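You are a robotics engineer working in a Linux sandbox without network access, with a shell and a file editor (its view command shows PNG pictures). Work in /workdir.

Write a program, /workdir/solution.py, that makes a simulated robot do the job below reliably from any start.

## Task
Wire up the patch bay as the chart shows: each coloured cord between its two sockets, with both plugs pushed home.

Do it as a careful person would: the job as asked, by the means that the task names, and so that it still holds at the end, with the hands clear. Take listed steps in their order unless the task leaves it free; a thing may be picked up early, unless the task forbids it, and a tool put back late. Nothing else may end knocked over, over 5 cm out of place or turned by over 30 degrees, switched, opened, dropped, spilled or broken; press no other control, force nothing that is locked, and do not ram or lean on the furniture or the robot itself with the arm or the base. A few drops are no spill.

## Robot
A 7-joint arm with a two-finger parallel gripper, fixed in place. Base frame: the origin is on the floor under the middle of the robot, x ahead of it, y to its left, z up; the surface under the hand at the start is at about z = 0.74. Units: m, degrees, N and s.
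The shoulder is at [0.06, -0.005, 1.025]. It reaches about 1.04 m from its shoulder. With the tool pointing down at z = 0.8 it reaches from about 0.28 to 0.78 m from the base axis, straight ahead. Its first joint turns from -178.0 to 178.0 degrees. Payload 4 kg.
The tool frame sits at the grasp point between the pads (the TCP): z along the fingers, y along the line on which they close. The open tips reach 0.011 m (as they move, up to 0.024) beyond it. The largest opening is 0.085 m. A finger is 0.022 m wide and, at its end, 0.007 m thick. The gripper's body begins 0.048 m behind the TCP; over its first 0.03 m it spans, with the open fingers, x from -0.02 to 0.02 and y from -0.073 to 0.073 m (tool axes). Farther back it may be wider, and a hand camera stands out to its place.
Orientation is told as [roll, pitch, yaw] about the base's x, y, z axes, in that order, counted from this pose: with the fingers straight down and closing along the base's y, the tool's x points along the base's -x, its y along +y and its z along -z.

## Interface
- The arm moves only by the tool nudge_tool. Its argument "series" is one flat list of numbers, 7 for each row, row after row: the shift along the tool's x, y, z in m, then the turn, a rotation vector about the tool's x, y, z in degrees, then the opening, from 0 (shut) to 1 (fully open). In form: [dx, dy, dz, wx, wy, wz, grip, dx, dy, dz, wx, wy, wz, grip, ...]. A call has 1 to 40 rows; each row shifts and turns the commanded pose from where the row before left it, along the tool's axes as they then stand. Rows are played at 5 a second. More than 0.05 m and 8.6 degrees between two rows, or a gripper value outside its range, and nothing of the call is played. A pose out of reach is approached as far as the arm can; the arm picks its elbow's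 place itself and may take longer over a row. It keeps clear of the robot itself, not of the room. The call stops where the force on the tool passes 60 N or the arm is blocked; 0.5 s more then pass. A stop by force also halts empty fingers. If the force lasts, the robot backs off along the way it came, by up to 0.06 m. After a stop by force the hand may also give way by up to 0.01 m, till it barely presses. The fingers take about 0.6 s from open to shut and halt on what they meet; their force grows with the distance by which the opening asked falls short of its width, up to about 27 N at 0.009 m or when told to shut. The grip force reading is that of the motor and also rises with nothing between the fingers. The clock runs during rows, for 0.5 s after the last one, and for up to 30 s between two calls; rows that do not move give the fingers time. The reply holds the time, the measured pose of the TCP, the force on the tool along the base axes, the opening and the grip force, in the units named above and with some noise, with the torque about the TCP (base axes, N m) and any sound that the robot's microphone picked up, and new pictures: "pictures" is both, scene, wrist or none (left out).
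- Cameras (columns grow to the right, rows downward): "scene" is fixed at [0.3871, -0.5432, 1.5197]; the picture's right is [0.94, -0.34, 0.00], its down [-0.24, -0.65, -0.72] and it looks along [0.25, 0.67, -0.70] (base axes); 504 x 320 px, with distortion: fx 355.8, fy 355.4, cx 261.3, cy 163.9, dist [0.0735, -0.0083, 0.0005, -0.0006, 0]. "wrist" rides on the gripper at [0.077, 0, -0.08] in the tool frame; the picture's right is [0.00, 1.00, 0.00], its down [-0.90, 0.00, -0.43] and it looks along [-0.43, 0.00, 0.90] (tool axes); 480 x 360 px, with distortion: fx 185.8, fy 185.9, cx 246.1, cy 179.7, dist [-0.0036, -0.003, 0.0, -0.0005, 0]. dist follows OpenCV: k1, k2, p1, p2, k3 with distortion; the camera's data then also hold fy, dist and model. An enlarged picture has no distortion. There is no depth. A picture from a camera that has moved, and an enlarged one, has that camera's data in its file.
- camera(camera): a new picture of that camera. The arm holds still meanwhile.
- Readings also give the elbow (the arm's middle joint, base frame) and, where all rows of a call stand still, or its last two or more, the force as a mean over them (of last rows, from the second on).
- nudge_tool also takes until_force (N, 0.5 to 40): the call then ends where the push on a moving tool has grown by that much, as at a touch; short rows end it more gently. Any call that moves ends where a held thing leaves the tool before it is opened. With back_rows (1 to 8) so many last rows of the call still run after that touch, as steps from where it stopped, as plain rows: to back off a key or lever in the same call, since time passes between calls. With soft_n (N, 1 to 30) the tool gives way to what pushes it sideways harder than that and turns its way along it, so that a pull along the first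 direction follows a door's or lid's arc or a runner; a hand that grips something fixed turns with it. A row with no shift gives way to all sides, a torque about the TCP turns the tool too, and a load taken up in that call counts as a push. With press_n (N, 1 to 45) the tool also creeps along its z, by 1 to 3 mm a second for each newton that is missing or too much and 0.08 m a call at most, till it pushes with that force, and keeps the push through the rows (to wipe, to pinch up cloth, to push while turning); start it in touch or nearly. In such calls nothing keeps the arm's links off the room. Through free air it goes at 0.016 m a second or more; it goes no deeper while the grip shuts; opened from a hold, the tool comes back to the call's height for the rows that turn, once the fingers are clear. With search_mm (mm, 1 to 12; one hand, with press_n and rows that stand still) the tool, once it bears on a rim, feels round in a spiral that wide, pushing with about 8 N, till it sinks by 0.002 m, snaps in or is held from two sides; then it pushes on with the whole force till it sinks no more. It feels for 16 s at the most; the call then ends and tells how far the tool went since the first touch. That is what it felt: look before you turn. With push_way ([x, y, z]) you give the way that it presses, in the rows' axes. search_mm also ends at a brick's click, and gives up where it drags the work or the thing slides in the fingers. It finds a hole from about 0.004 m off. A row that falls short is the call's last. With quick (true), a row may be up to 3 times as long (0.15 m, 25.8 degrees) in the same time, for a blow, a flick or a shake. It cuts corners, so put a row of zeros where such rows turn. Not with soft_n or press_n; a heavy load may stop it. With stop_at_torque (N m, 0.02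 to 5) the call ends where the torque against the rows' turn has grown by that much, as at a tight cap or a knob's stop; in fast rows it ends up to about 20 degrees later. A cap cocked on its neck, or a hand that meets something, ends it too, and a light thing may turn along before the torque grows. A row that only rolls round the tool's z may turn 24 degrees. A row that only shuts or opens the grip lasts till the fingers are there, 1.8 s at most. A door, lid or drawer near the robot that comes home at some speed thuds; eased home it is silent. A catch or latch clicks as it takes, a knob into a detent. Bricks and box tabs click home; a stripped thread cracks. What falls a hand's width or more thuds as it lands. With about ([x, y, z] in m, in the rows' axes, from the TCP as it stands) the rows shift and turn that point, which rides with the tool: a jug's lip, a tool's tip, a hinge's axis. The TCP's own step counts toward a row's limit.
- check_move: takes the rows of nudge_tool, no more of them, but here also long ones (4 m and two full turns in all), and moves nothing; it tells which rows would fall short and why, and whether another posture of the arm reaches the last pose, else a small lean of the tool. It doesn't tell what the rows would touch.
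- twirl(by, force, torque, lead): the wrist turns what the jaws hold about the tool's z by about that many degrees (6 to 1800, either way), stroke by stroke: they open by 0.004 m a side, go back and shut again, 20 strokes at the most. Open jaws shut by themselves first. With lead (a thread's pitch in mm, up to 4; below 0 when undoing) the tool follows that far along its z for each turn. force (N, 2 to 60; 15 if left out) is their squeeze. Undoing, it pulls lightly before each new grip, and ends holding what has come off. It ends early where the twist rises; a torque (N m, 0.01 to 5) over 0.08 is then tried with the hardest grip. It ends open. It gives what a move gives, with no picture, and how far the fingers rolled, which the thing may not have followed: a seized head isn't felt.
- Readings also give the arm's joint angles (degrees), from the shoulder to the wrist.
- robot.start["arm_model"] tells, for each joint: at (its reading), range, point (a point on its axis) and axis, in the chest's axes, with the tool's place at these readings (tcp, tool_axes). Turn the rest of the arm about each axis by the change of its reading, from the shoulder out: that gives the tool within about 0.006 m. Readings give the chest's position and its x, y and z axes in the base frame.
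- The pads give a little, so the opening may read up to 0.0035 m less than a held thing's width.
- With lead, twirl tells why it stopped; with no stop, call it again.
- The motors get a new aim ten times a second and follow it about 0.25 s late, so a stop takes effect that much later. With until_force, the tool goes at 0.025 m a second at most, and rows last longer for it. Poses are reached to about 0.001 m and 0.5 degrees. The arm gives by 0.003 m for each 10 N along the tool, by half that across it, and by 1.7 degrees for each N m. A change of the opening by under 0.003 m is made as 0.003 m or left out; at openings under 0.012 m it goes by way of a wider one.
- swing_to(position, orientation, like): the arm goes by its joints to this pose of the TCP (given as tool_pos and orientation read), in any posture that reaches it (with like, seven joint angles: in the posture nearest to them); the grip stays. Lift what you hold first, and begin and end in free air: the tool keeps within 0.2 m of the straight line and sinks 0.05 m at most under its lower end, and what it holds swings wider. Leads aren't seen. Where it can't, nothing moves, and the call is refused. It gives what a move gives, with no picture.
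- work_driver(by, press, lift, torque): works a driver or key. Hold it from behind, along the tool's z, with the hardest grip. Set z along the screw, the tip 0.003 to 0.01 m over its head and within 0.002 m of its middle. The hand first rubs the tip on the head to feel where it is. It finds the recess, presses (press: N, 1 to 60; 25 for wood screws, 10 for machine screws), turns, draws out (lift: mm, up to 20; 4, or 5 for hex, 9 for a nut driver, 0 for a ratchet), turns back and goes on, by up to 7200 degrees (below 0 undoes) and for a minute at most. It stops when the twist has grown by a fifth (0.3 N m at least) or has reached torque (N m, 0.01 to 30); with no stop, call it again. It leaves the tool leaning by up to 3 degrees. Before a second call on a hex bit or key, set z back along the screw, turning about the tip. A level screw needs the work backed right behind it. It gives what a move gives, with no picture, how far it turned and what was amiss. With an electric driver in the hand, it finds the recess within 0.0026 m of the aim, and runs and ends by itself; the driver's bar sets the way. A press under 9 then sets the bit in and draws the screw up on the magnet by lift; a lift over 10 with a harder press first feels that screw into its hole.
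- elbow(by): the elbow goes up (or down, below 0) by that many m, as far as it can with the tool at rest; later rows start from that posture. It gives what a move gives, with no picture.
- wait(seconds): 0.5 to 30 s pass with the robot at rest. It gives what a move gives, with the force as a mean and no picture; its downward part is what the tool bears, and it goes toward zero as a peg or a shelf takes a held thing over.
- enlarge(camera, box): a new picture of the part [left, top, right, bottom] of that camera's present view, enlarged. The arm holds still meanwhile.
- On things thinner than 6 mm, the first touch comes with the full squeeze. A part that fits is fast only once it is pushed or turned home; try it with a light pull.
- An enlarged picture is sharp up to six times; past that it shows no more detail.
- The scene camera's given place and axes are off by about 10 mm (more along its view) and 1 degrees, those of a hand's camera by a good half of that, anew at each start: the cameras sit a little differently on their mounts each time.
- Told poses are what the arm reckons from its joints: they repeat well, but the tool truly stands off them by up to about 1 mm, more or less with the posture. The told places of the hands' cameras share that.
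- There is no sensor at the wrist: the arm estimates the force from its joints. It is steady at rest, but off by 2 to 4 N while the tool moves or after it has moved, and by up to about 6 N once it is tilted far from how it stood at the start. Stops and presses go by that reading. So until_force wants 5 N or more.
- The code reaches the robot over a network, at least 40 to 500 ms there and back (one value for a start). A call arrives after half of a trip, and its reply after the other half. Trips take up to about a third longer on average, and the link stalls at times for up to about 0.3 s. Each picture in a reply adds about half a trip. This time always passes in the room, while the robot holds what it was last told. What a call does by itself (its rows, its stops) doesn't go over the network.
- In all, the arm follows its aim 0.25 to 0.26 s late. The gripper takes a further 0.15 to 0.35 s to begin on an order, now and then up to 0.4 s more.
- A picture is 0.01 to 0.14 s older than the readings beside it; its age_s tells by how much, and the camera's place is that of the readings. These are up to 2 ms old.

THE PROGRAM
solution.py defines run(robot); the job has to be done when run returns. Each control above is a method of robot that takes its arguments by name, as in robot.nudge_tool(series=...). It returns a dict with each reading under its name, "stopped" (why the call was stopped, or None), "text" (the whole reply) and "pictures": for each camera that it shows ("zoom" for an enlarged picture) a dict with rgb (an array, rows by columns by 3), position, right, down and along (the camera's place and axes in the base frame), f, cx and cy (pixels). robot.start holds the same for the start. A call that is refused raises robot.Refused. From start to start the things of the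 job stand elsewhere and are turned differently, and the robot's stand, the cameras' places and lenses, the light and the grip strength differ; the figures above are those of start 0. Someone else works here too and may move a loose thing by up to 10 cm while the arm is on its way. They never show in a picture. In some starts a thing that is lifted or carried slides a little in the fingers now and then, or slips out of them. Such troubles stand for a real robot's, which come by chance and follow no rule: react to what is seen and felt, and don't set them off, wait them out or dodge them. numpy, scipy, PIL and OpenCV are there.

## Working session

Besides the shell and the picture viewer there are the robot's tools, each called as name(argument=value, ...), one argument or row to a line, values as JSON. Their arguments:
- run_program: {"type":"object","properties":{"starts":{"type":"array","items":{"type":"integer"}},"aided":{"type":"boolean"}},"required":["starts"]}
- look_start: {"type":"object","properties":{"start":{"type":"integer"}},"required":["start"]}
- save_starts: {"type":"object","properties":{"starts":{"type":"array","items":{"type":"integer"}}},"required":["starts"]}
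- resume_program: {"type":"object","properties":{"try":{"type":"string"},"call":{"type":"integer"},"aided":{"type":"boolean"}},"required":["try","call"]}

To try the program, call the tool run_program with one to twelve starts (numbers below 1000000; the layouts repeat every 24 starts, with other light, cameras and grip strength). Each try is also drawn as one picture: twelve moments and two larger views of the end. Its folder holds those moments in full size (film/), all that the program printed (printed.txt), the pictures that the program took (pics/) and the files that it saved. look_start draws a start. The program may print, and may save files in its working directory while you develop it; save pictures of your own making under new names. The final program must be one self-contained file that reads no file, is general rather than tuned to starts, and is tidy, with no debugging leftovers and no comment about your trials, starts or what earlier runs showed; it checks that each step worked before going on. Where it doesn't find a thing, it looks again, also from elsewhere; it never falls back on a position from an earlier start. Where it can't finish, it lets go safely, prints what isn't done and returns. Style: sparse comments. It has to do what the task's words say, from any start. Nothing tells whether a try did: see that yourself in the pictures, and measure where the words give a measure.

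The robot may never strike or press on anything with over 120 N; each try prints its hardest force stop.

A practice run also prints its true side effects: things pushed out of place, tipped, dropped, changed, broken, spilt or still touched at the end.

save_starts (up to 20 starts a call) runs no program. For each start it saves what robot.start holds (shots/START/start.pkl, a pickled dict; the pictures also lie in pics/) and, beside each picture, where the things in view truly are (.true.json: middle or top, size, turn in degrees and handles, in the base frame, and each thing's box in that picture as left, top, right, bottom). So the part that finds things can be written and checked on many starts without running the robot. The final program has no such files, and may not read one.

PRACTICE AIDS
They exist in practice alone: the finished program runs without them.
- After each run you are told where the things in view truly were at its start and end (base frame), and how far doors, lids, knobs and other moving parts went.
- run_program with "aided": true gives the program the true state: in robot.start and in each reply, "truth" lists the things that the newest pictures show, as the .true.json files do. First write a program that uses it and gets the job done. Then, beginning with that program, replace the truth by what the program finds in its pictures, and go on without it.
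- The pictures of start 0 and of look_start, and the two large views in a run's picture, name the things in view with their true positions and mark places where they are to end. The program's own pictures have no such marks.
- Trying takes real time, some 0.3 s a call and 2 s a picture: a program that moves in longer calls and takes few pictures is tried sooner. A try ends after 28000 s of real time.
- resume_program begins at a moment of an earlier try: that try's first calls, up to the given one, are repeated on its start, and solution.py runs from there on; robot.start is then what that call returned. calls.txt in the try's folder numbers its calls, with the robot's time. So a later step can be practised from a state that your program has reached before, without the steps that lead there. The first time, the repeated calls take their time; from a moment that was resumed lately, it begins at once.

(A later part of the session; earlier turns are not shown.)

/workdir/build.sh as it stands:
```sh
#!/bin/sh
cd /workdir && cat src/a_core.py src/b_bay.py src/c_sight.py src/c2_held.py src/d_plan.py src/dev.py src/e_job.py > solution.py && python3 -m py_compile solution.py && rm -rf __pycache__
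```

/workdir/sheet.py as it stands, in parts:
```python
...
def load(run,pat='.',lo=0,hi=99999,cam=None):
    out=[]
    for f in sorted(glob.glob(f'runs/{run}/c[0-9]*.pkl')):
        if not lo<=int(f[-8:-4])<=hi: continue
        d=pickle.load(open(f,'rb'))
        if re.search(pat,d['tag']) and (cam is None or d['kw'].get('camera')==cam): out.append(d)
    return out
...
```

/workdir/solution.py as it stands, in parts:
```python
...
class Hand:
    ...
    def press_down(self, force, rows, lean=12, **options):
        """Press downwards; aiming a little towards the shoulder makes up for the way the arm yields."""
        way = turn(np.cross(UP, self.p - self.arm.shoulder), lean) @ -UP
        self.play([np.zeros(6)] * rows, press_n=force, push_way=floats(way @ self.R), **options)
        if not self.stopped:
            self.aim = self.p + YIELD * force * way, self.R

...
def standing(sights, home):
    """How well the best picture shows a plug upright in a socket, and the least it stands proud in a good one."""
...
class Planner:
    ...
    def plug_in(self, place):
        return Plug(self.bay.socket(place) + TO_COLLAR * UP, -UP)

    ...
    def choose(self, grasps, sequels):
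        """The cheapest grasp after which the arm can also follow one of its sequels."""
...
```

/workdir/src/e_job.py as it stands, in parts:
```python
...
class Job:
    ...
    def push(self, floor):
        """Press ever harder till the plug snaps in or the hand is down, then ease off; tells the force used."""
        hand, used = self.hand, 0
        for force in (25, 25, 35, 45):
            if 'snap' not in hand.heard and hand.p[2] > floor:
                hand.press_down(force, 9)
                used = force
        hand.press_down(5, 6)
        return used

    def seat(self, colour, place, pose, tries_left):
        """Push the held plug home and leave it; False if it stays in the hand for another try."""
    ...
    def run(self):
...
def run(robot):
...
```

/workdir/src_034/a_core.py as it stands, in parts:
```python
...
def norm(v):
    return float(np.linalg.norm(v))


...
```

View /workdir/v/a.png

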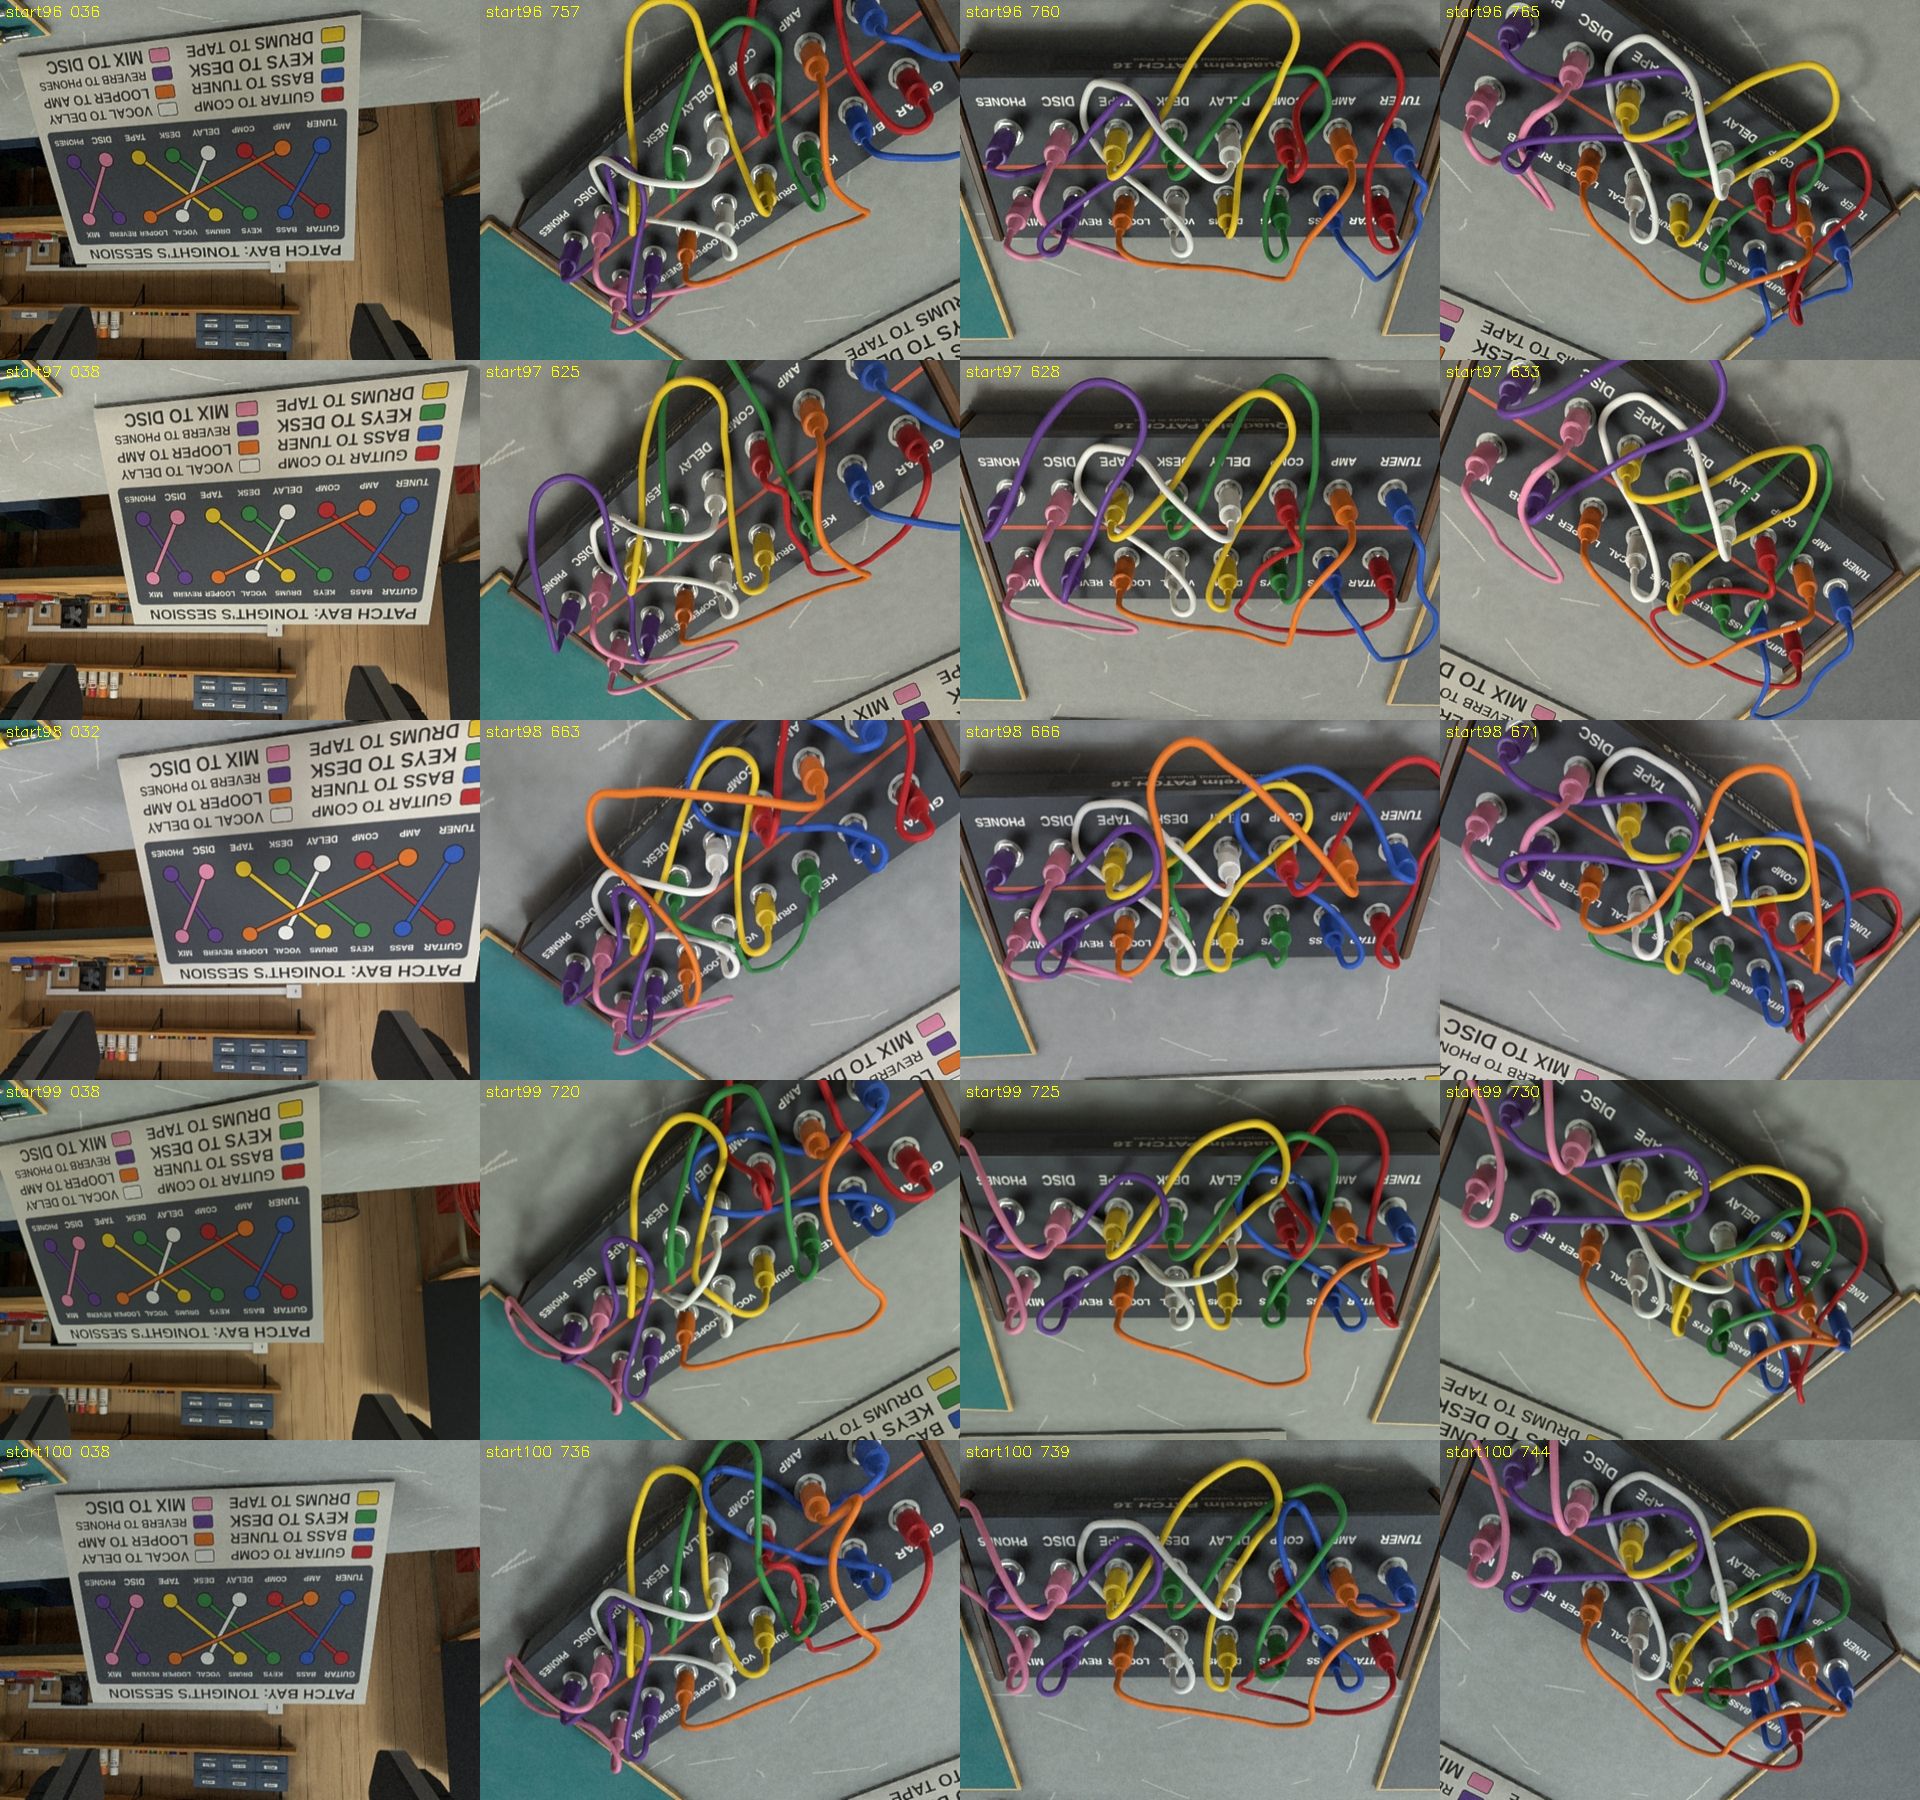

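```bash
cd /workdir; cat > t_end5.py <<'E'
from t_end3 import *
if __name__=='__main__':
    jobs=[(a.split(':')[0],int(a.split(':')[1]),int(a.split(':')[2])) for a in sys.argv[1:]]
    rows=[]
    for a,out in Pool(4).map(one,jobs):
        print(a,[(round(s,2),round(p*1000,1)) for s,p,_ in out])
        rows.append(np.hstack([o[2] for o in out]+[np.zeros((230,230,3),np.uint8)]*(4-len(out))))
    cv2.imwrite('v/a.png',cv2.resize(np.vstack(rows),None,fx=1.4,fy=1.4,interpolation=cv2.INTER_CUBIC))
E
timeout 550 python3 t_end5.py 034_start96:0:3 034_start96:1:4 034_start96:0:0 034_start98:1:1 034_start97:0:3; ls runs/034_start96 runs/034_start96/film; tail -5 runs/034_start96/calls.txt; cat runs/034_start96/printed.txt
```

```text
('034_start96', 0, 3) [(0.67, 2.0), (0.55, 8.5), (0.44, 14.0), (0.42, 7.0)]
('034_start96', 1, 4) [(0.4, 0.5), (0.35, 11.3), (0.29, -1.5), (0.28, 9.2)]
('034_start96', 0, 0) [(0.82, 2.5), (0.73, 6.0)]
('034_start98', 1, 1) [(0.81, 2.5), (0.77, 1.0), (0.63, 1.0), (0.61, 1.5)]
('034_start97', 0, 3) [(0.57, 0.5), (0.56, 9.5), (0.53, 9.5), (0.46, 4.5)]
runs/034_start96:
calls.txt
film
film.png
pics
printed.txt
solution.py

runs/034_start96/film:
00_0s.png
01_50s.png
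02_110s.png
03_161s.png
04_243s.png
05_352s.png
06_588s.png
07_819s.png
08_1010s.png
09_1183s.png
10_1462s.png
11_1687s.png
716 1685.1 s camera
717 1685.3 s enlarge
718 1687.0 s nudge_tool
719 1687.1 s camera
720 1687.4 s enlarge
green cord: the plug sits badly in the fingers
All cords are wired.
```

View /workdir/v/a.png

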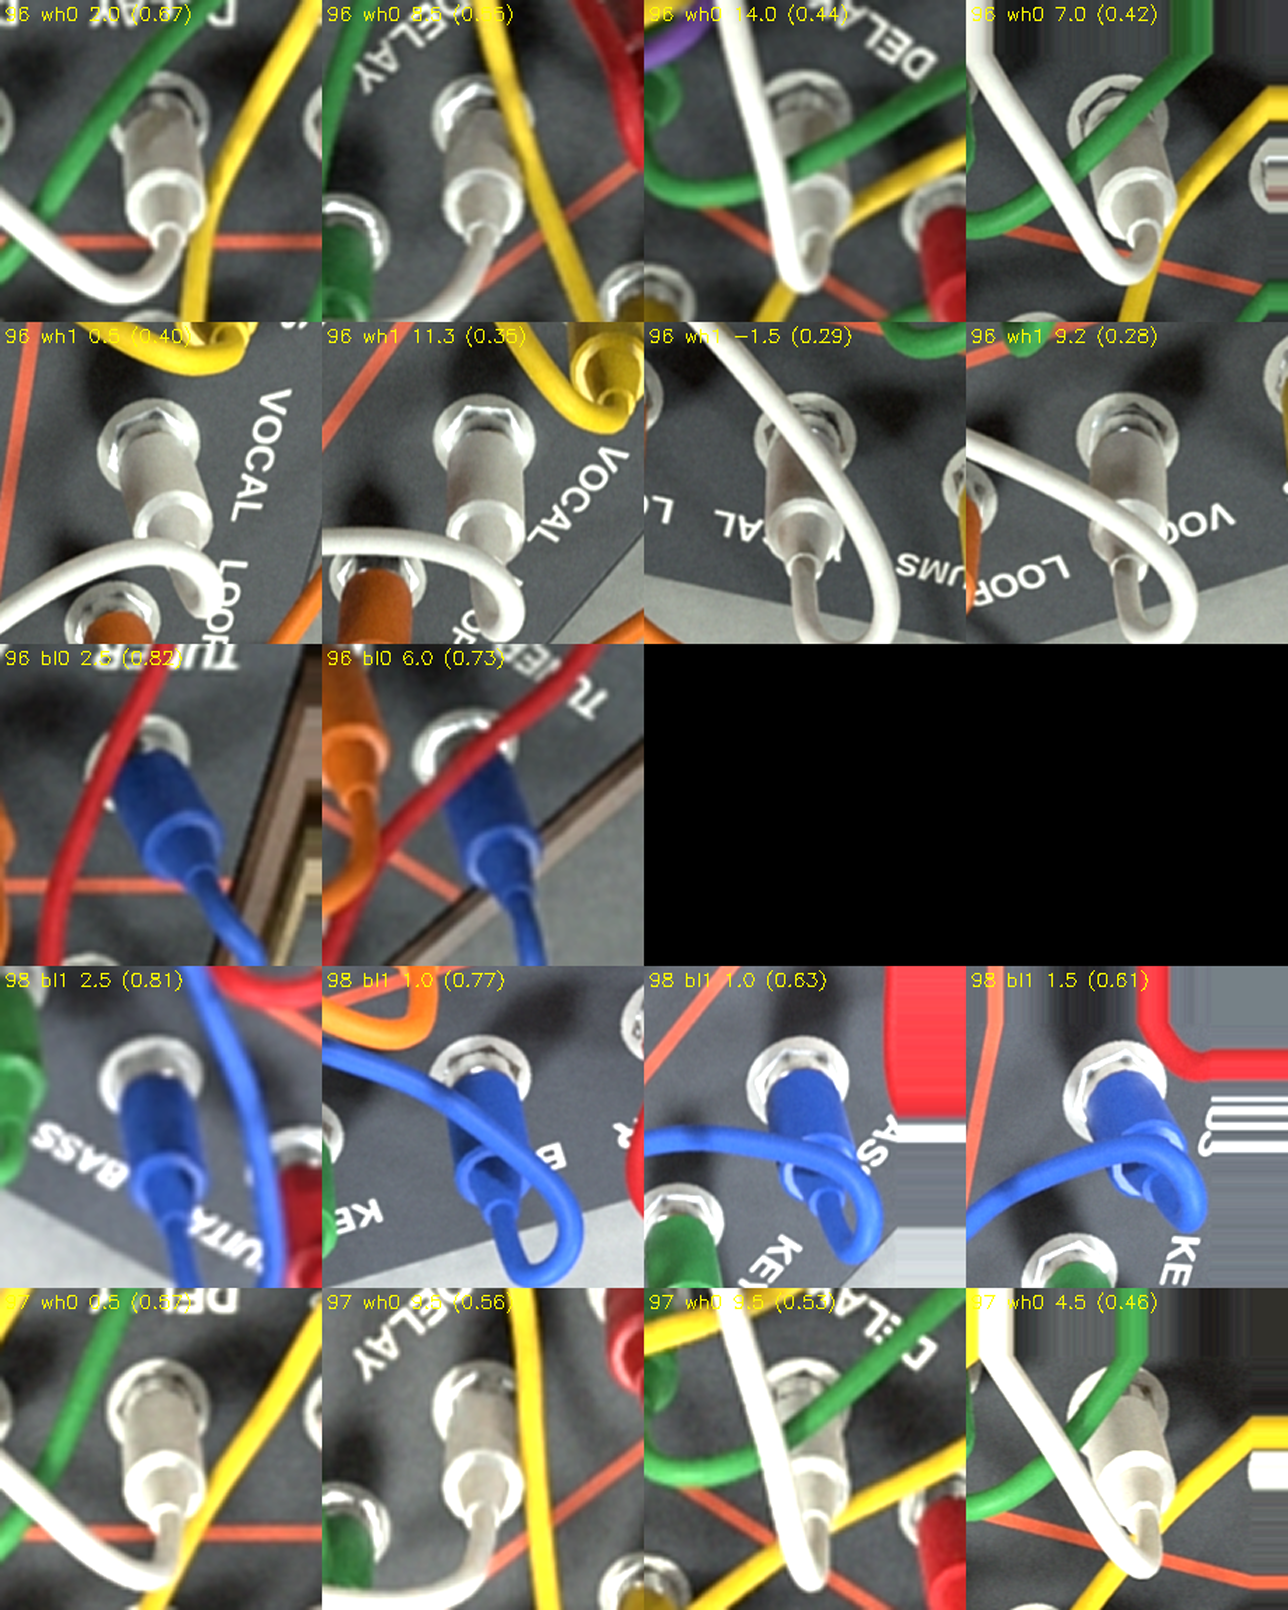

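```bash
cd /workdir; cat > t_z.py <<'E'
import glob,pickle,re,sys,numpy as np
from multiprocessing import Pool
def work(run):
    try: L=open(run+'/log.txt').read().split('\n')
    except: return []
    hist={}
    for f in sorted(glob.glob(run+'/c0*.pkl')+glob.glob(run+'/c1*.pkl')):
        d=pickle.load(open(f,'rb')); ctx=d.get('ctx')
        if not d.get('truth') or not ctx: continue
        c,yaw=ctx['bay']; a=np.radians(yaw); R=np.array([[np.cos(a),np.sin(a)],[-np.sin(a),np.cos(a)]])
        for place,col in ctx['seated'].items():
            want=np.array([-0.026+0.052*place[0],0.133-0.038*place[1]])
            for t in d['truth']:
                if t['name']==col+' jack plug' and np.linalg.norm(R@(np.array(t['centre'][:2])-c[:2])-want)<0.012:
                    h=hist.setdefault((col,place),[]); z=round(t['centre'][2]*1000)
                    if not h or h[-1][1]!=z: h.append((d['n'],z))
    return [(run[5:],k,h) for k,h in hist.items()]
if __name__=='__main__':
    runs=[r for r in sorted(glob.glob('runs/0[123]*')) if r[5:8]>='014']
    res=sum(Pool(4).map(work,runs),[])
    print(len(res),'plugs')
    for r in res:
        if any(z!=792 for n,z in r[2]): print(r)
E
timeout 560 python3 t_z.py
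```

```text
422 plugs
('014_start25', ('white', (0, 3)), [(373, 797)])
('014_start26', ('white', (1, 4)), [(400, 793)])
('014_start29', ('orange', (0, 1)), [(428, 796)])
('014_start31', ('red', (1, 0)), [(116, 802), (123, 792)])
('014_start31', ('white', (0, 3)), [(371, 795), (473, 796)])
('014_start34', ('white', (0, 3)), [(1139, 796), (1291, 795), (1359, 792)])
('014_start34', ('orange', (1, 5)), [(1215, 793)])
('014_start36', ('green', (1, 2)), [(241, 793)])
('014_start36', ('orange', (0, 1)), [(422, 796), (571, 797), (690, 796)])
('014_start39', ('white', (0, 3)), [(364, 793)])
('014_start39', ('orange', (0, 1)), [(435, 799), (682, 798), (710, 799)])
('022_start39', ('blue', (0, 0)), [(12, 796)])
('022_start39', ('white', (0, 3)), [(12, 793)])
('022_start39', ('orange', (0, 1)), [(12, 798), (26, 801), (43, 792)])
('023_start24', ('white', (0, 3)), [(410, 792), (429, 794), (443, 792)])
('023_start28', ('orange', (0, 1)), [(507, 794), (522, 798), (536, 792)])
('023_start33', ('white', (0, 3)), [(399, 796), (415, 799), (428, 792)])
('023_start33', ('orange', (0, 1)), [(508, 794), (523, 798), (537, 792)])
('023_start38', ('green', (0, 4)), [(216, 794), (354, 793)])
('023_start40', ('orange', (0, 1)), [(446, 795), (461, 798), (474, 792)])
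('023_start41', ('orange', (0, 1)), [(591, 795), (607, 798), (625, 796), (641, 801), (658, 794), (674, 798), (690, 795), (705, 799), (720, 794), (724, 796)])
('023_start42', ('orange', (1, 5)), [(519, 793)])
('023_start43', ('orange', (0, 1)), [(456, 793)])
('023_start44', ('red', (0, 2)), [(78, 793)])
('023_start44', ('white', (0, 3)), [(397, 793)])
('023_start44', ('white', (1, 4)), [(423, 793)])
('023_start44', ('orange', (1, 5)), [(499, 793)])
('023_start45', ('white', (0, 3)), [(396, 792), (413, 795), (426, 792), (874, 794), (890, 792), (911, 794), (927, 792), (944, 795), (961, 792), (981, 796), (997, 792)])
('023_start45', ('white', (1, 4)), [(466, 795), (478, 796), (491, 792)])
('023_start45', ('orange', (0, 1)), [(544, 792), (558, 794), (571, 792)])
('024_start41', ('red', (0, 2)), [(12, 792), (29, 795), (45, 792), (60, 794), (74, 792), (90, 794), (104, 792)])
('026_start41', ('red', (0, 2)), [(12, 792), (30, 796), (48, 792), (64, 795), (78, 792), (94, 795), (108, 792), (117, 831), (133, 792)])
('028_start47', ('orange', (0, 1)), [(442, 795), (459, 799), (477, 796), (493, 798), (512, 795), (527, 798), (545, 792), (554, 830), (568, 792)])
('028_start49', ('white', (0, 3)), [(377, 793)])
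('028_start55', ('orange', (0, 1)), [(468, 793)])
('028_start59', ('white', (0, 3)), [(382, 792), (755, 794), (773, 792), (845, 794), (863, 792), (880, 794), (899, 792), (1010, 794), (1028, 792), (1045, 794), (1064, 792), (1083, 797), (1101, 792)])
('028_start61', ('green', (1, 2)), [(294, 793)])
('028_start61', ('purple', (0, 7)), [(560, 793)])
('028_start63', ('white', (0, 3)), [(362, 793)])
('032_start25', ('green', (1, 2)), [(449, 792), (454, 795), (598, 796)])
('032_start25', ('white', (0, 3)), [(675, 794), (696, 797), (714, 792)])
('032_start37', ('green', (1, 2)), [(325, 813), (417, 795), (435, 800), (451, 792)])
('032_start44', ('green', (1, 2)), [(315, 820), (329, 818), (395, 792)])
('032_start44', ('white', (0, 3)), [(542, 795), (613, 792)])
('033_start25', ('red', (0, 2)), [(3, 792), (170, 795)])
('033_start25', ('green', (1, 2)), [(15, 792), (36, 796), (55, 793), (73, 796), (92, 794), (112, 798), (130, 792)])
```

```bash
cd /workdir; python3 - <<'E'
import glob,json
for f in sorted(glob.glob('runs/034_start96/pics/*.json'),key=lambda f:int(f.split('/')[-1].split('_')[0])):
    j=json.load(open(f)); n=int(f.split('/')[-1].split('_')[0])
    if 330<n<560: print(f.split('/')[-1][:-5],[round(x*1000) for x in j['position']],round(j['f']),end=' | ')
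E
```

```text
334_zoom [429, 309, 909] 563 | 337_wrist [478, 294, 1020] 186 | 338_zoom [478, 294, 1020] 563 | 340_zoom [474, 294, 878] 563 | 350_zoom [748, -5, 1104] 729 | 353_zoom [611, -150, 1104] 811 | 355_zoom [742, -104, 888] 652 | 365_zoom [477, -73, 1102] 746 | 367_zoom [277, -72, 1101] 746 | 368_wrist [277, -72, 1101] 186 | 371_zoom [446, 45, 904] 651 | 375_zoom [446, 44, 908] 563 | 377_wrist [548, 55, 931] 186 | 378_zoom [548, 56, 931] 568 | 380_zoom [549, 58, 892] 563 | 390_zoom [488, 369, 1102] 285 | 391_zoom [488, 369, 1102] 738 | 393_zoom [288, 369, 1102] 737 | 394_wrist [289, 369, 1102] 186 | 396_zoom [400, 273, 904] 658 | 400_zoom [401, 273, 908] 563 | 402_wrist [663, 150, 1020] 186 | 403_zoom [663, 150, 1020] 573 | 405_zoom [663, 148, 884] 563 | 426_zoom [709, 389, 1109] 738 | 428_zoom [568, 532, 1109] 754 | 431_zoom [667, 485, 919] 669 | 441_zoom [291, 510, 1102] 745 | 443_zoom [491, 511, 1103] 754 | 444_wrist [491, 511, 1103] 186 | 446_zoom [398, 403, 903] 651 | 450_zoom [400, 402, 908] 563 | 453_wrist [550, 377, 928] 186 | 454_zoom [550, 377, 928] 559 | 456_zoom [550, 375, 891] 549 | 484_zoom [482, 67, 1101] 285 | 485_zoom [482, 67, 1101] 713 | 487_zoom [282, 67, 1101] 712 | 488_wrist [282, 67, 1101] 186 | 490_zoom [422, 133, 903] 651 | 494_zoom [423, 132, 908] 563 | 497_wrist [601, 93, 1016] 186 | 498_zoom [601, 93, 1016] 567 | 501_zoom [601, 93, 888] 567 | 510_zoom [493, 104, 1111] 745 | 512_zoom [634, -38, 1112] 755 | 514_zoom [554, 50, 889] 650 | 525_zoom [432, 488, 1104] 729 | 527_zoom [233, 492, 1105] 800 | 528_wrist [233, 492, 1105] 186 | 530_zoom [413, 480, 903] 649 | 534_zoom [413, 481, 908] 559 | 536_wrist [550, 452, 930] 186 | 537_zoom [550, 452, 931] 563 | 539_zoom [550, 450, 891] 553 | 
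```

```bash
cd /workdir; for c in 023_start38:216 028_start49:377 028_start55:468 028_start61:294 028_start61:560 028_start63:362 023_start44:78 023_start44:397 023_start43:456; do r=${c%:*}; n=${c#*:}; echo "=== $c"; grep -B12 "#$n " runs/$r/log.txt | grep -v "picture\|STATE" | sed 's/q=\[[^]]*\] real [0-9/]*//' | cut -c1-200; done
```

```text
=== 023_start38:216
measured 0.56 [-4.7  1.4 22.2] 58.9
  in hand: believed [-4.7  0.  22.2] 59 true [-5.1  0.5 21.8] 58 tip err [ 1.3  0.1 -0.5] z 0.836
  #209 nu t=448 p=[549, 204, 858] o=[0, -31, 76] F=[-2, 0, 0] w=0.0133  
  #210 nu t=450 p=[549, 204, 840] o=[0, -31, 76] F=[-1, -1, 2] w=0.0133  stopped in row 6: TOUCH
touch [ 0.9 -0.7 17.5]
  #211 nu t=452 p=[548, 203, 823] o=[-1, -32, 77] F=[1, 0, 18] w=0.0133  heard: snap
  #212 nu t=454 p=[549, 203, 823] o=[-1, -31, 77] F=[2, -1, 4] w=0.0133  
pushed [ 0.3 -0.8 -0.1] 25 snap
  #213 nu t=456 p=[549, 203, 823] o=[-1, -31, 77] F=[-3, -2, 0] w=0.0211  
  #214 nu t=459 p=[540, 180, 861] o=[0, -31, 76] F=[-2, 1, 0] w=0.0211  
  #215 nu t=464 p=[541, 180, 980] o=[0, -31, 77] F=[-2, -1, 0] w=0.0211  
=== 028_start49:377
  in hand: believed [-4.1  0.  18.9] 60 true [-5.9  0.4 19.6] 60 tip err [ 0.3  1.7 -0.3] z 0.834
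  #369 nu t=770 p=[545, 253, 855] o=[0, -30, -89] F=[1, -1, 1] w=0.0144  
  #370 nu t=772 p=[545, 254, 838] o=[0, -30, -89] F=[-1, 1, 7] w=0.0144  
touch [-0.3  0.9 18.2]
  #371 nu t=774 p=[544, 255, 824] o=[1, -30, -90] F=[4, 5, 20] w=0.0144  
  #372 nu t=777 p=[544, 255, 820] o=[1, -30, -90] F=[6, 6, 23] w=0.0144  heard: snap
  #373 nu t=778 p=[544, 255, 820] o=[1, -30, -89] F=[5, 6, 3] w=0.0144  
pushed [-0.7  2.  -0.3] 25 snap
  #374 nu t=780 p=[544, 254, 820] o=[1, -30, -90] F=[2, -1, 2] w=0.0208  
  #375 nu t=783 p=[543, 273, 860] o=[0, -30, -89] F=[1, -1, 1] w=0.0208  
  #376 nu t=788 p=[543, 275, 980] o=[0, -30, -89] F=[3, 0, 0] w=0.0208  
=== 028_start55:468
measured 0.29 [-4.9 -0.9 18.1] 61.3
  in hand: believed [-4.7 -0.  17.6] 61 true [-7.1  0.8 19.1] 61 tip err [-0.2  3.   0.1] z 0.835
  #461 nu t=1036 p=[551, 229, 854] o=[0, -30, -88] F=[-2, 2, 0] w=0.0140  
  #462 nu t=1038 p=[551, 230, 836] o=[0, -30, -88] F=[-1, 2, 6] w=0.0140  
touch [ 0.5  1.2 16.5]
  #463 nu t=1040 p=[551, 230, 819] o=[1, -29, -88] F=[2, 6, 19] w=0.0136  heard: snap
  #464 nu t=1042 p=[552, 230, 819] o=[1, -29, -88] F=[3, 6, 3] w=0.0136  
pushed [ 0.7  1.5 -0.1] 25 snap
  #465 nu t=1044 p=[551, 230, 820] o=[1, -29, -88] F=[-3, 0, 1] w=0.0212  
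  #466 nu t=1047 p=[547, 249, 859] o=[0, -30, -88] F=[-2, -1, 0] w=0.0212  
  #467 nu t=1052 p=[549, 250, 980] o=[0, -29, -88] F=[-2, -1, -1] w=0.0212  
=== 028_start61:294
measured 0.05 [-3.4 -0.4 20. ] 63.3
  in hand: believed [-4.  -0.  20.2] 62 true [-4.9 -0.4 20.1] 62 tip err [-0.2  0.7 -0.6] z 0.835
  #287 nu t=598 p=[666, 147, 858] o=[0, -29, -93] F=[0, 0, 1] w=0.0136  
  #288 nu t=600 p=[667, 147, 840] o=[0, -28, -93] F=[2, 2, 5] w=0.0136  
touch [ 0.8  0.8 17.4]
  #289 nu t=602 p=[666, 146, 823] o=[1, -28, -94] F=[8, 3, 20] w=0.0136  heard: snap
  #290 nu t=604 p=[667, 146, 822] o=[1, -28, -94] F=[7, 3, 3] w=0.0136  
pushed [0.9 0.  0.2] 25 snap
  #291 nu t=605 p=[667, 146, 823] o=[1, -28, -94] F=[-1, -1, 1] w=0.0211  
  #292 nu t=608 p=[665, 167, 862] o=[0, -28, -93] F=[0, -1, 0] w=0.0211  
  #293 nu t=614 p=[632, 148, 981] o=[0, -28, -93] F=[0, -1, -3] w=0.0211  
=== 028_start61:560
measured 0.59 [-5.2  1.1 21.6] 59.5
  in hand: believed [-5.2  0.  21.6] 59 true [-5.6  0.2 21.3] 60 tip err [-0.7 -0.2 -0.4] z 0.835
  #553 nu t=1175 p=[598, -68, 857] o=[0, -31, 72] F=[0, 2, 0] w=0.0133  
  #554 nu t=1178 p=[599, -69, 840] o=[0, -30, 72] F=[0, -2, 4] w=0.0133  stopped in row 6: TOUCH
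touch [ 0.9 -0.7 17.2]
  #555 nu t=1180 p=[598, -69, 822] o=[-2, -31, 72] F=[5, -2, 18] w=0.0133  heard: snap
  #556 nu t=1182 p=[598, -69, 822] o=[-1, -31, 72] F=[6, -2, 4] w=0.0133  
pushed [ 0.8 -0.4 -0.8] 25 snap
  #557 nu t=1184 p=[598, -69, 822] o=[-1, -31, 72] F=[-1, 0, 2] w=0.0211  
  #558 nu t=1186 p=[587, -89, 861] o=[0, -31, 72] F=[0, 1, 1] w=0.0211  
  #559 nu t=1191 p=[589, -90, 981] o=[0, -31, 72] F=[0, 2, 0] w=0.0211  
=== 028_start63:362
measured 0.01 [-5.9  0.3 23.2] 57.9
  in hand: believed [-5.5 -0.  22.9] 59 true [-6.4 -0.5 23.1] 59 tip err [-0.1  1.1 -0.3] z 0.835
  #355 nu t=844 p=[529, 257, 858] o=[0, -31, -88] F=[0, -1, 0] w=0.0132  
  #356 nu t=846 p=[529, 257, 839] o=[0, -31, -88] F=[1, -2, 6] w=0.0132  
touch [ 0.8  0.6 16.4]
  #357 nu t=849 p=[528, 257, 823] o=[1, -31, -88] F=[2, 1, 18] w=0.0132  heard: snap
  #358 nu t=851 p=[528, 257, 823] o=[1, -31, -88] F=[2, 1, 4] w=0.0132  
pushed [0.1 0.9 0.1] 25 snap
  #359 nu t=853 p=[527, 258, 823] o=[0, -31, -88] F=[-3, -1, 3] w=0.0211  
  #360 nu t=856 p=[524, 280, 861] o=[0, -31, -88] F=[0, -1, 1] w=0.0211  
  #361 nu t=862 p=[525, 280, 980] o=[0, -31, -88] F=[0, -1, 1] w=0.0211  
=== 023_start44:78
measured 0.56 [-3.8  1.4 19. ] 60.6
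  in hand: believed [-3.8  0.  19. ] 61 true [-5.5 -1.  19.4] 60 tip err [-0.4 -1.2 -0.5] z 0.835
  #71 nu t=126 p=[570, 172, 855] o=[0, -29, 88] F=[-2, 0, 0] w=0.0144  
  #72 nu t=128 p=[570, 172, 838] o=[0, -29, 88] F=[-1, 0, 2] w=0.0144  stopped in row 6: TOUCH
touch [ 0.7 -0.6 17.5]
  #73 nu t=130 p=[569, 171, 820] o=[-1, -30, 88] F=[3, 1, 17] w=0.0140  heard: snap
  #74 nu t=132 p=[570, 171, 820] o=[-1, -29, 88] F=[3, 1, 4] w=0.0140  
pushed [ 0.6 -1.4 -0.2] 25 snap
  #75 nu t=133 p=[570, 171, 820] o=[-1, -29, 88] F=[-3, 0, 2] w=0.0208  
  #76 nu t=136 p=[565, 149, 859] o=[0, -29, 89] F=[-2, 0, -1] w=0.0208  
  #77 nu t=141 p=[567, 149, 980] o=[0, -29, 89] F=[-2, 0, -1] w=0.0208  
=== 023_start44:397
measured 0.00 [-2.6 -0.9 19.2] 59.2
  in hand: believed [-3.8 -0.  20.2] 59 true [-6.3 -0.3 21. ] 59 tip err [ 0.6  2.4 -0.6] z 0.835
  #390 nu t=769 p=[569, 161, 856] o=[0, -30, -92] F=[0, 1, 1] w=0.0144  
  #391 nu t=770 p=[570, 162, 839] o=[0, -30, -92] F=[-1, 1, 6] w=0.0140  
touch [ 1.3  0.9 18.1]
  #392 nu t=773 p=[570, 162, 821] o=[1, -30, -92] F=[4, 1, 18] w=0.0136  heard: snap
  #393 nu t=774 p=[570, 162, 821] o=[1, -30, -92] F=[4, 2, 4] w=0.0136  
pushed [ 1.   1.4 -0.1] 25 snap
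  #394 nu t=776 p=[570, 162, 822] o=[1, -30, -92] F=[-2, -2, 1] w=0.0212  
  #395 nu t=779 p=[567, 183, 860] o=[0, -30, -91] F=[0, 0, -1] w=0.0212  
  #396 nu t=784 p=[568, 183, 980] o=[0, -30, -91] F=[-1, -1, -2] w=0.0212  
=== 023_start43:456
measured 0.24 [-7.2  1.9 18.9] 59.1
  in hand: believed [-6.9  0.  18.6] 59 true [-6.9  0.5 17.4] 59 tip err [ 1.  -1.2 -1.1] z 0.835
  #449 nu t=1041 p=[607, 288, 854] o=[0, -31, -89] F=[-1, -3, 0] w=0.0133  
  #450 nu t=1043 p=[606, 288, 836] o=[0, -31, -89] F=[-2, -4, 1] w=0.0133  stopped in row 6: TOUCH
touch [-0.8  0.5 17.8]
  #451 nu t=1046 p=[606, 286, 818] o=[1, -30, -89] F=[2, -1, 18] w=0.0133  heard: snap
  #452 nu t=1047 p=[606, 286, 818] o=[1, -30, -89] F=[3, -1, 4] w=0.0133  
pushed [-1.2 -0.7 -0.6] 25 snap
  #453 nu t=1049 p=[606, 286, 818] o=[1, -30, -89] F=[-2, -3, 2] w=0.0213  
  #454 nu t=1052 p=[603, 309, 857] o=[0, -30, -89] F=[-1, -1, 0] w=0.0213  
  #455 nu t=1058 p=[557, 268, 980] o=[0, -30, -89] F=[1, 0, 0] w=0.0213  
```

```bash
cd /workdir; python3 - <<'E'
s=open('src/e_job.py').read()
old="""                used = force
        hand.press_down(5, 6)
"""
new="""                used = force
        if 'snap' in hand.heard and hand.p[2] > floor:  # the snap comes a little before the plug bottoms
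            hand.press_down(25, 6)
        hand.press_down(5, 6)
"""
assert s.count(old)==1
s=s.replace(old,new)
open('src/e_job.py','w').write(s)
E
python3 strip.py; diff solution.py solution_034.py; python3 -m py_compile solution.py; rm -rf __pycache__; grep -n "dlog\|CHEAT\|Spy\|open(\|truth\|pickle\|NCORDS\|snap_held\|\.tag" solution.py; grep -n "^ *\(plan\|seen\) = .*$" -A1 solution.py | grep -B1 "return \(plan\|seen\)$"; grep -n "#" solution.py
```

```text
1535,1536d1534
<         if 'snap' in hand.heard and hand.p[2] > floor:  # the snap comes a little before the plug bottoms
<             hand.press_down(25, 6)
1367:        seen = {place: standing(sights[planner.seated[place]], planner.plug_in(place)) for place in places}
1368-        return seen
--
1674:        plan = self.planner.choose(grasps, sequels)
1675-        return plan
15:# Sizes of the parts, in metres.
24:YIELD = 0.00055  # how far the arm gives for each newton
34:# ---------------------------------------------------------------- geometry
98:# ---------------------------------------------------------------- arm, camera and hand
421:# ---------------------------------------------------------------- the bay
579:# ---------------------------------------------------------------- plugs and chart in pictures
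581:# Hue, saturation and spread of hue, with the table's grey as neutral.
655:# Points (along, across, towards the camera; mm) on a plug's barrel, beside it, on its metal and on its tail.
819:# A plug's edges (mm): bows round it, from the tip and the black ring backwards, and stretches of its sides.
868:# ---------------------------------------------------------------- grasps and paths
1083:            # The cord leaves the hand opposite its lean: best towards its other end, and away from the lane.
1091:                    # Turning late keeps the hand's back out of the loops that hang over the bay's front.
1195:# ---------------------------------------------------------------- the job
1209:    # ---- looking
1379:    # ---- handling
1535:        if 'snap' in hand.heard and hand.p[2] > floor:  # the snap comes a little before the plug bottoms
1592:        if force > 25 and -0.003 < rise < FLUSH:  # a cord under the collar lifts the plug again once the push is off
1669:    # ---- the cords
1738:            tinted = bool(COLOURS[seated[place]])  # a white barrel shows too faintly to tell its height
```

```bash
cd /workdir; python3 - <<'E'
s=open('solution.py').read()
for old,new in (("        seen = {place: standing(sights[planner.seated[place]], planner.plug_in(place)) for place in places}\n        return seen\n","        return {place: standing(sights[planner.seated[place]], planner.plug_in(place)) for place in places}\n"),
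 ("        plan = self.planner.choose(grasps, sequels)\n        return plan\n","        return self.planner.choose(grasps, sequels)\n")):
    assert s.count(old)==1; s=s.replace(old,new)
open('solution.py','w').write(s)
E
python3 -c "import solution"; rm -rf __pycache__; cp solution.py solution_035.py; cp -r src src_035; sed -n 1,33p solution.py
```

```text
"""Wire up a patch bay as its chart shows, cord by cord."""
from collections import namedtuple
from functools import partial
from itertools import islice, product

import cv2
import numpy as np
from scipy.ndimage import map_coordinates
from scipy.optimize import least_squares
from scipy.spatial.transform import Rotation

EX, EY, UP = np.eye(3)
DOWN = np.diag([-1.0, 1.0, -1.0])

# Sizes of the parts, in metres.
PITCH, ROW_GAP = 0.038, 0.052
BAY_HALF = np.array([0.059, 0.160])
BAY_HEIGHT, NUT_HEIGHT = 0.045, 0.002
MAT_HEIGHT = 0.009
BARREL, SHAFT, CORD = 0.0073, 0.0032, 0.0023
TO_TIP, TO_COLLAR, BARREL_END = 0.0495, 0.0195, 0.0135
PAD_END, PAD_START, PAD_HALF = 0.0237, -0.014, 0.011
FULL_OPEN = 0.0853
YIELD = 0.00055  # how far the arm gives for each newton
CAMERA_AT = np.array([0.077, 0.0, -0.08])
TABLE = 0.74
CLEAR, HIGH = TABLE + 0.24, TABLE + 0.27


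class Trouble(Exception):
    pass
```

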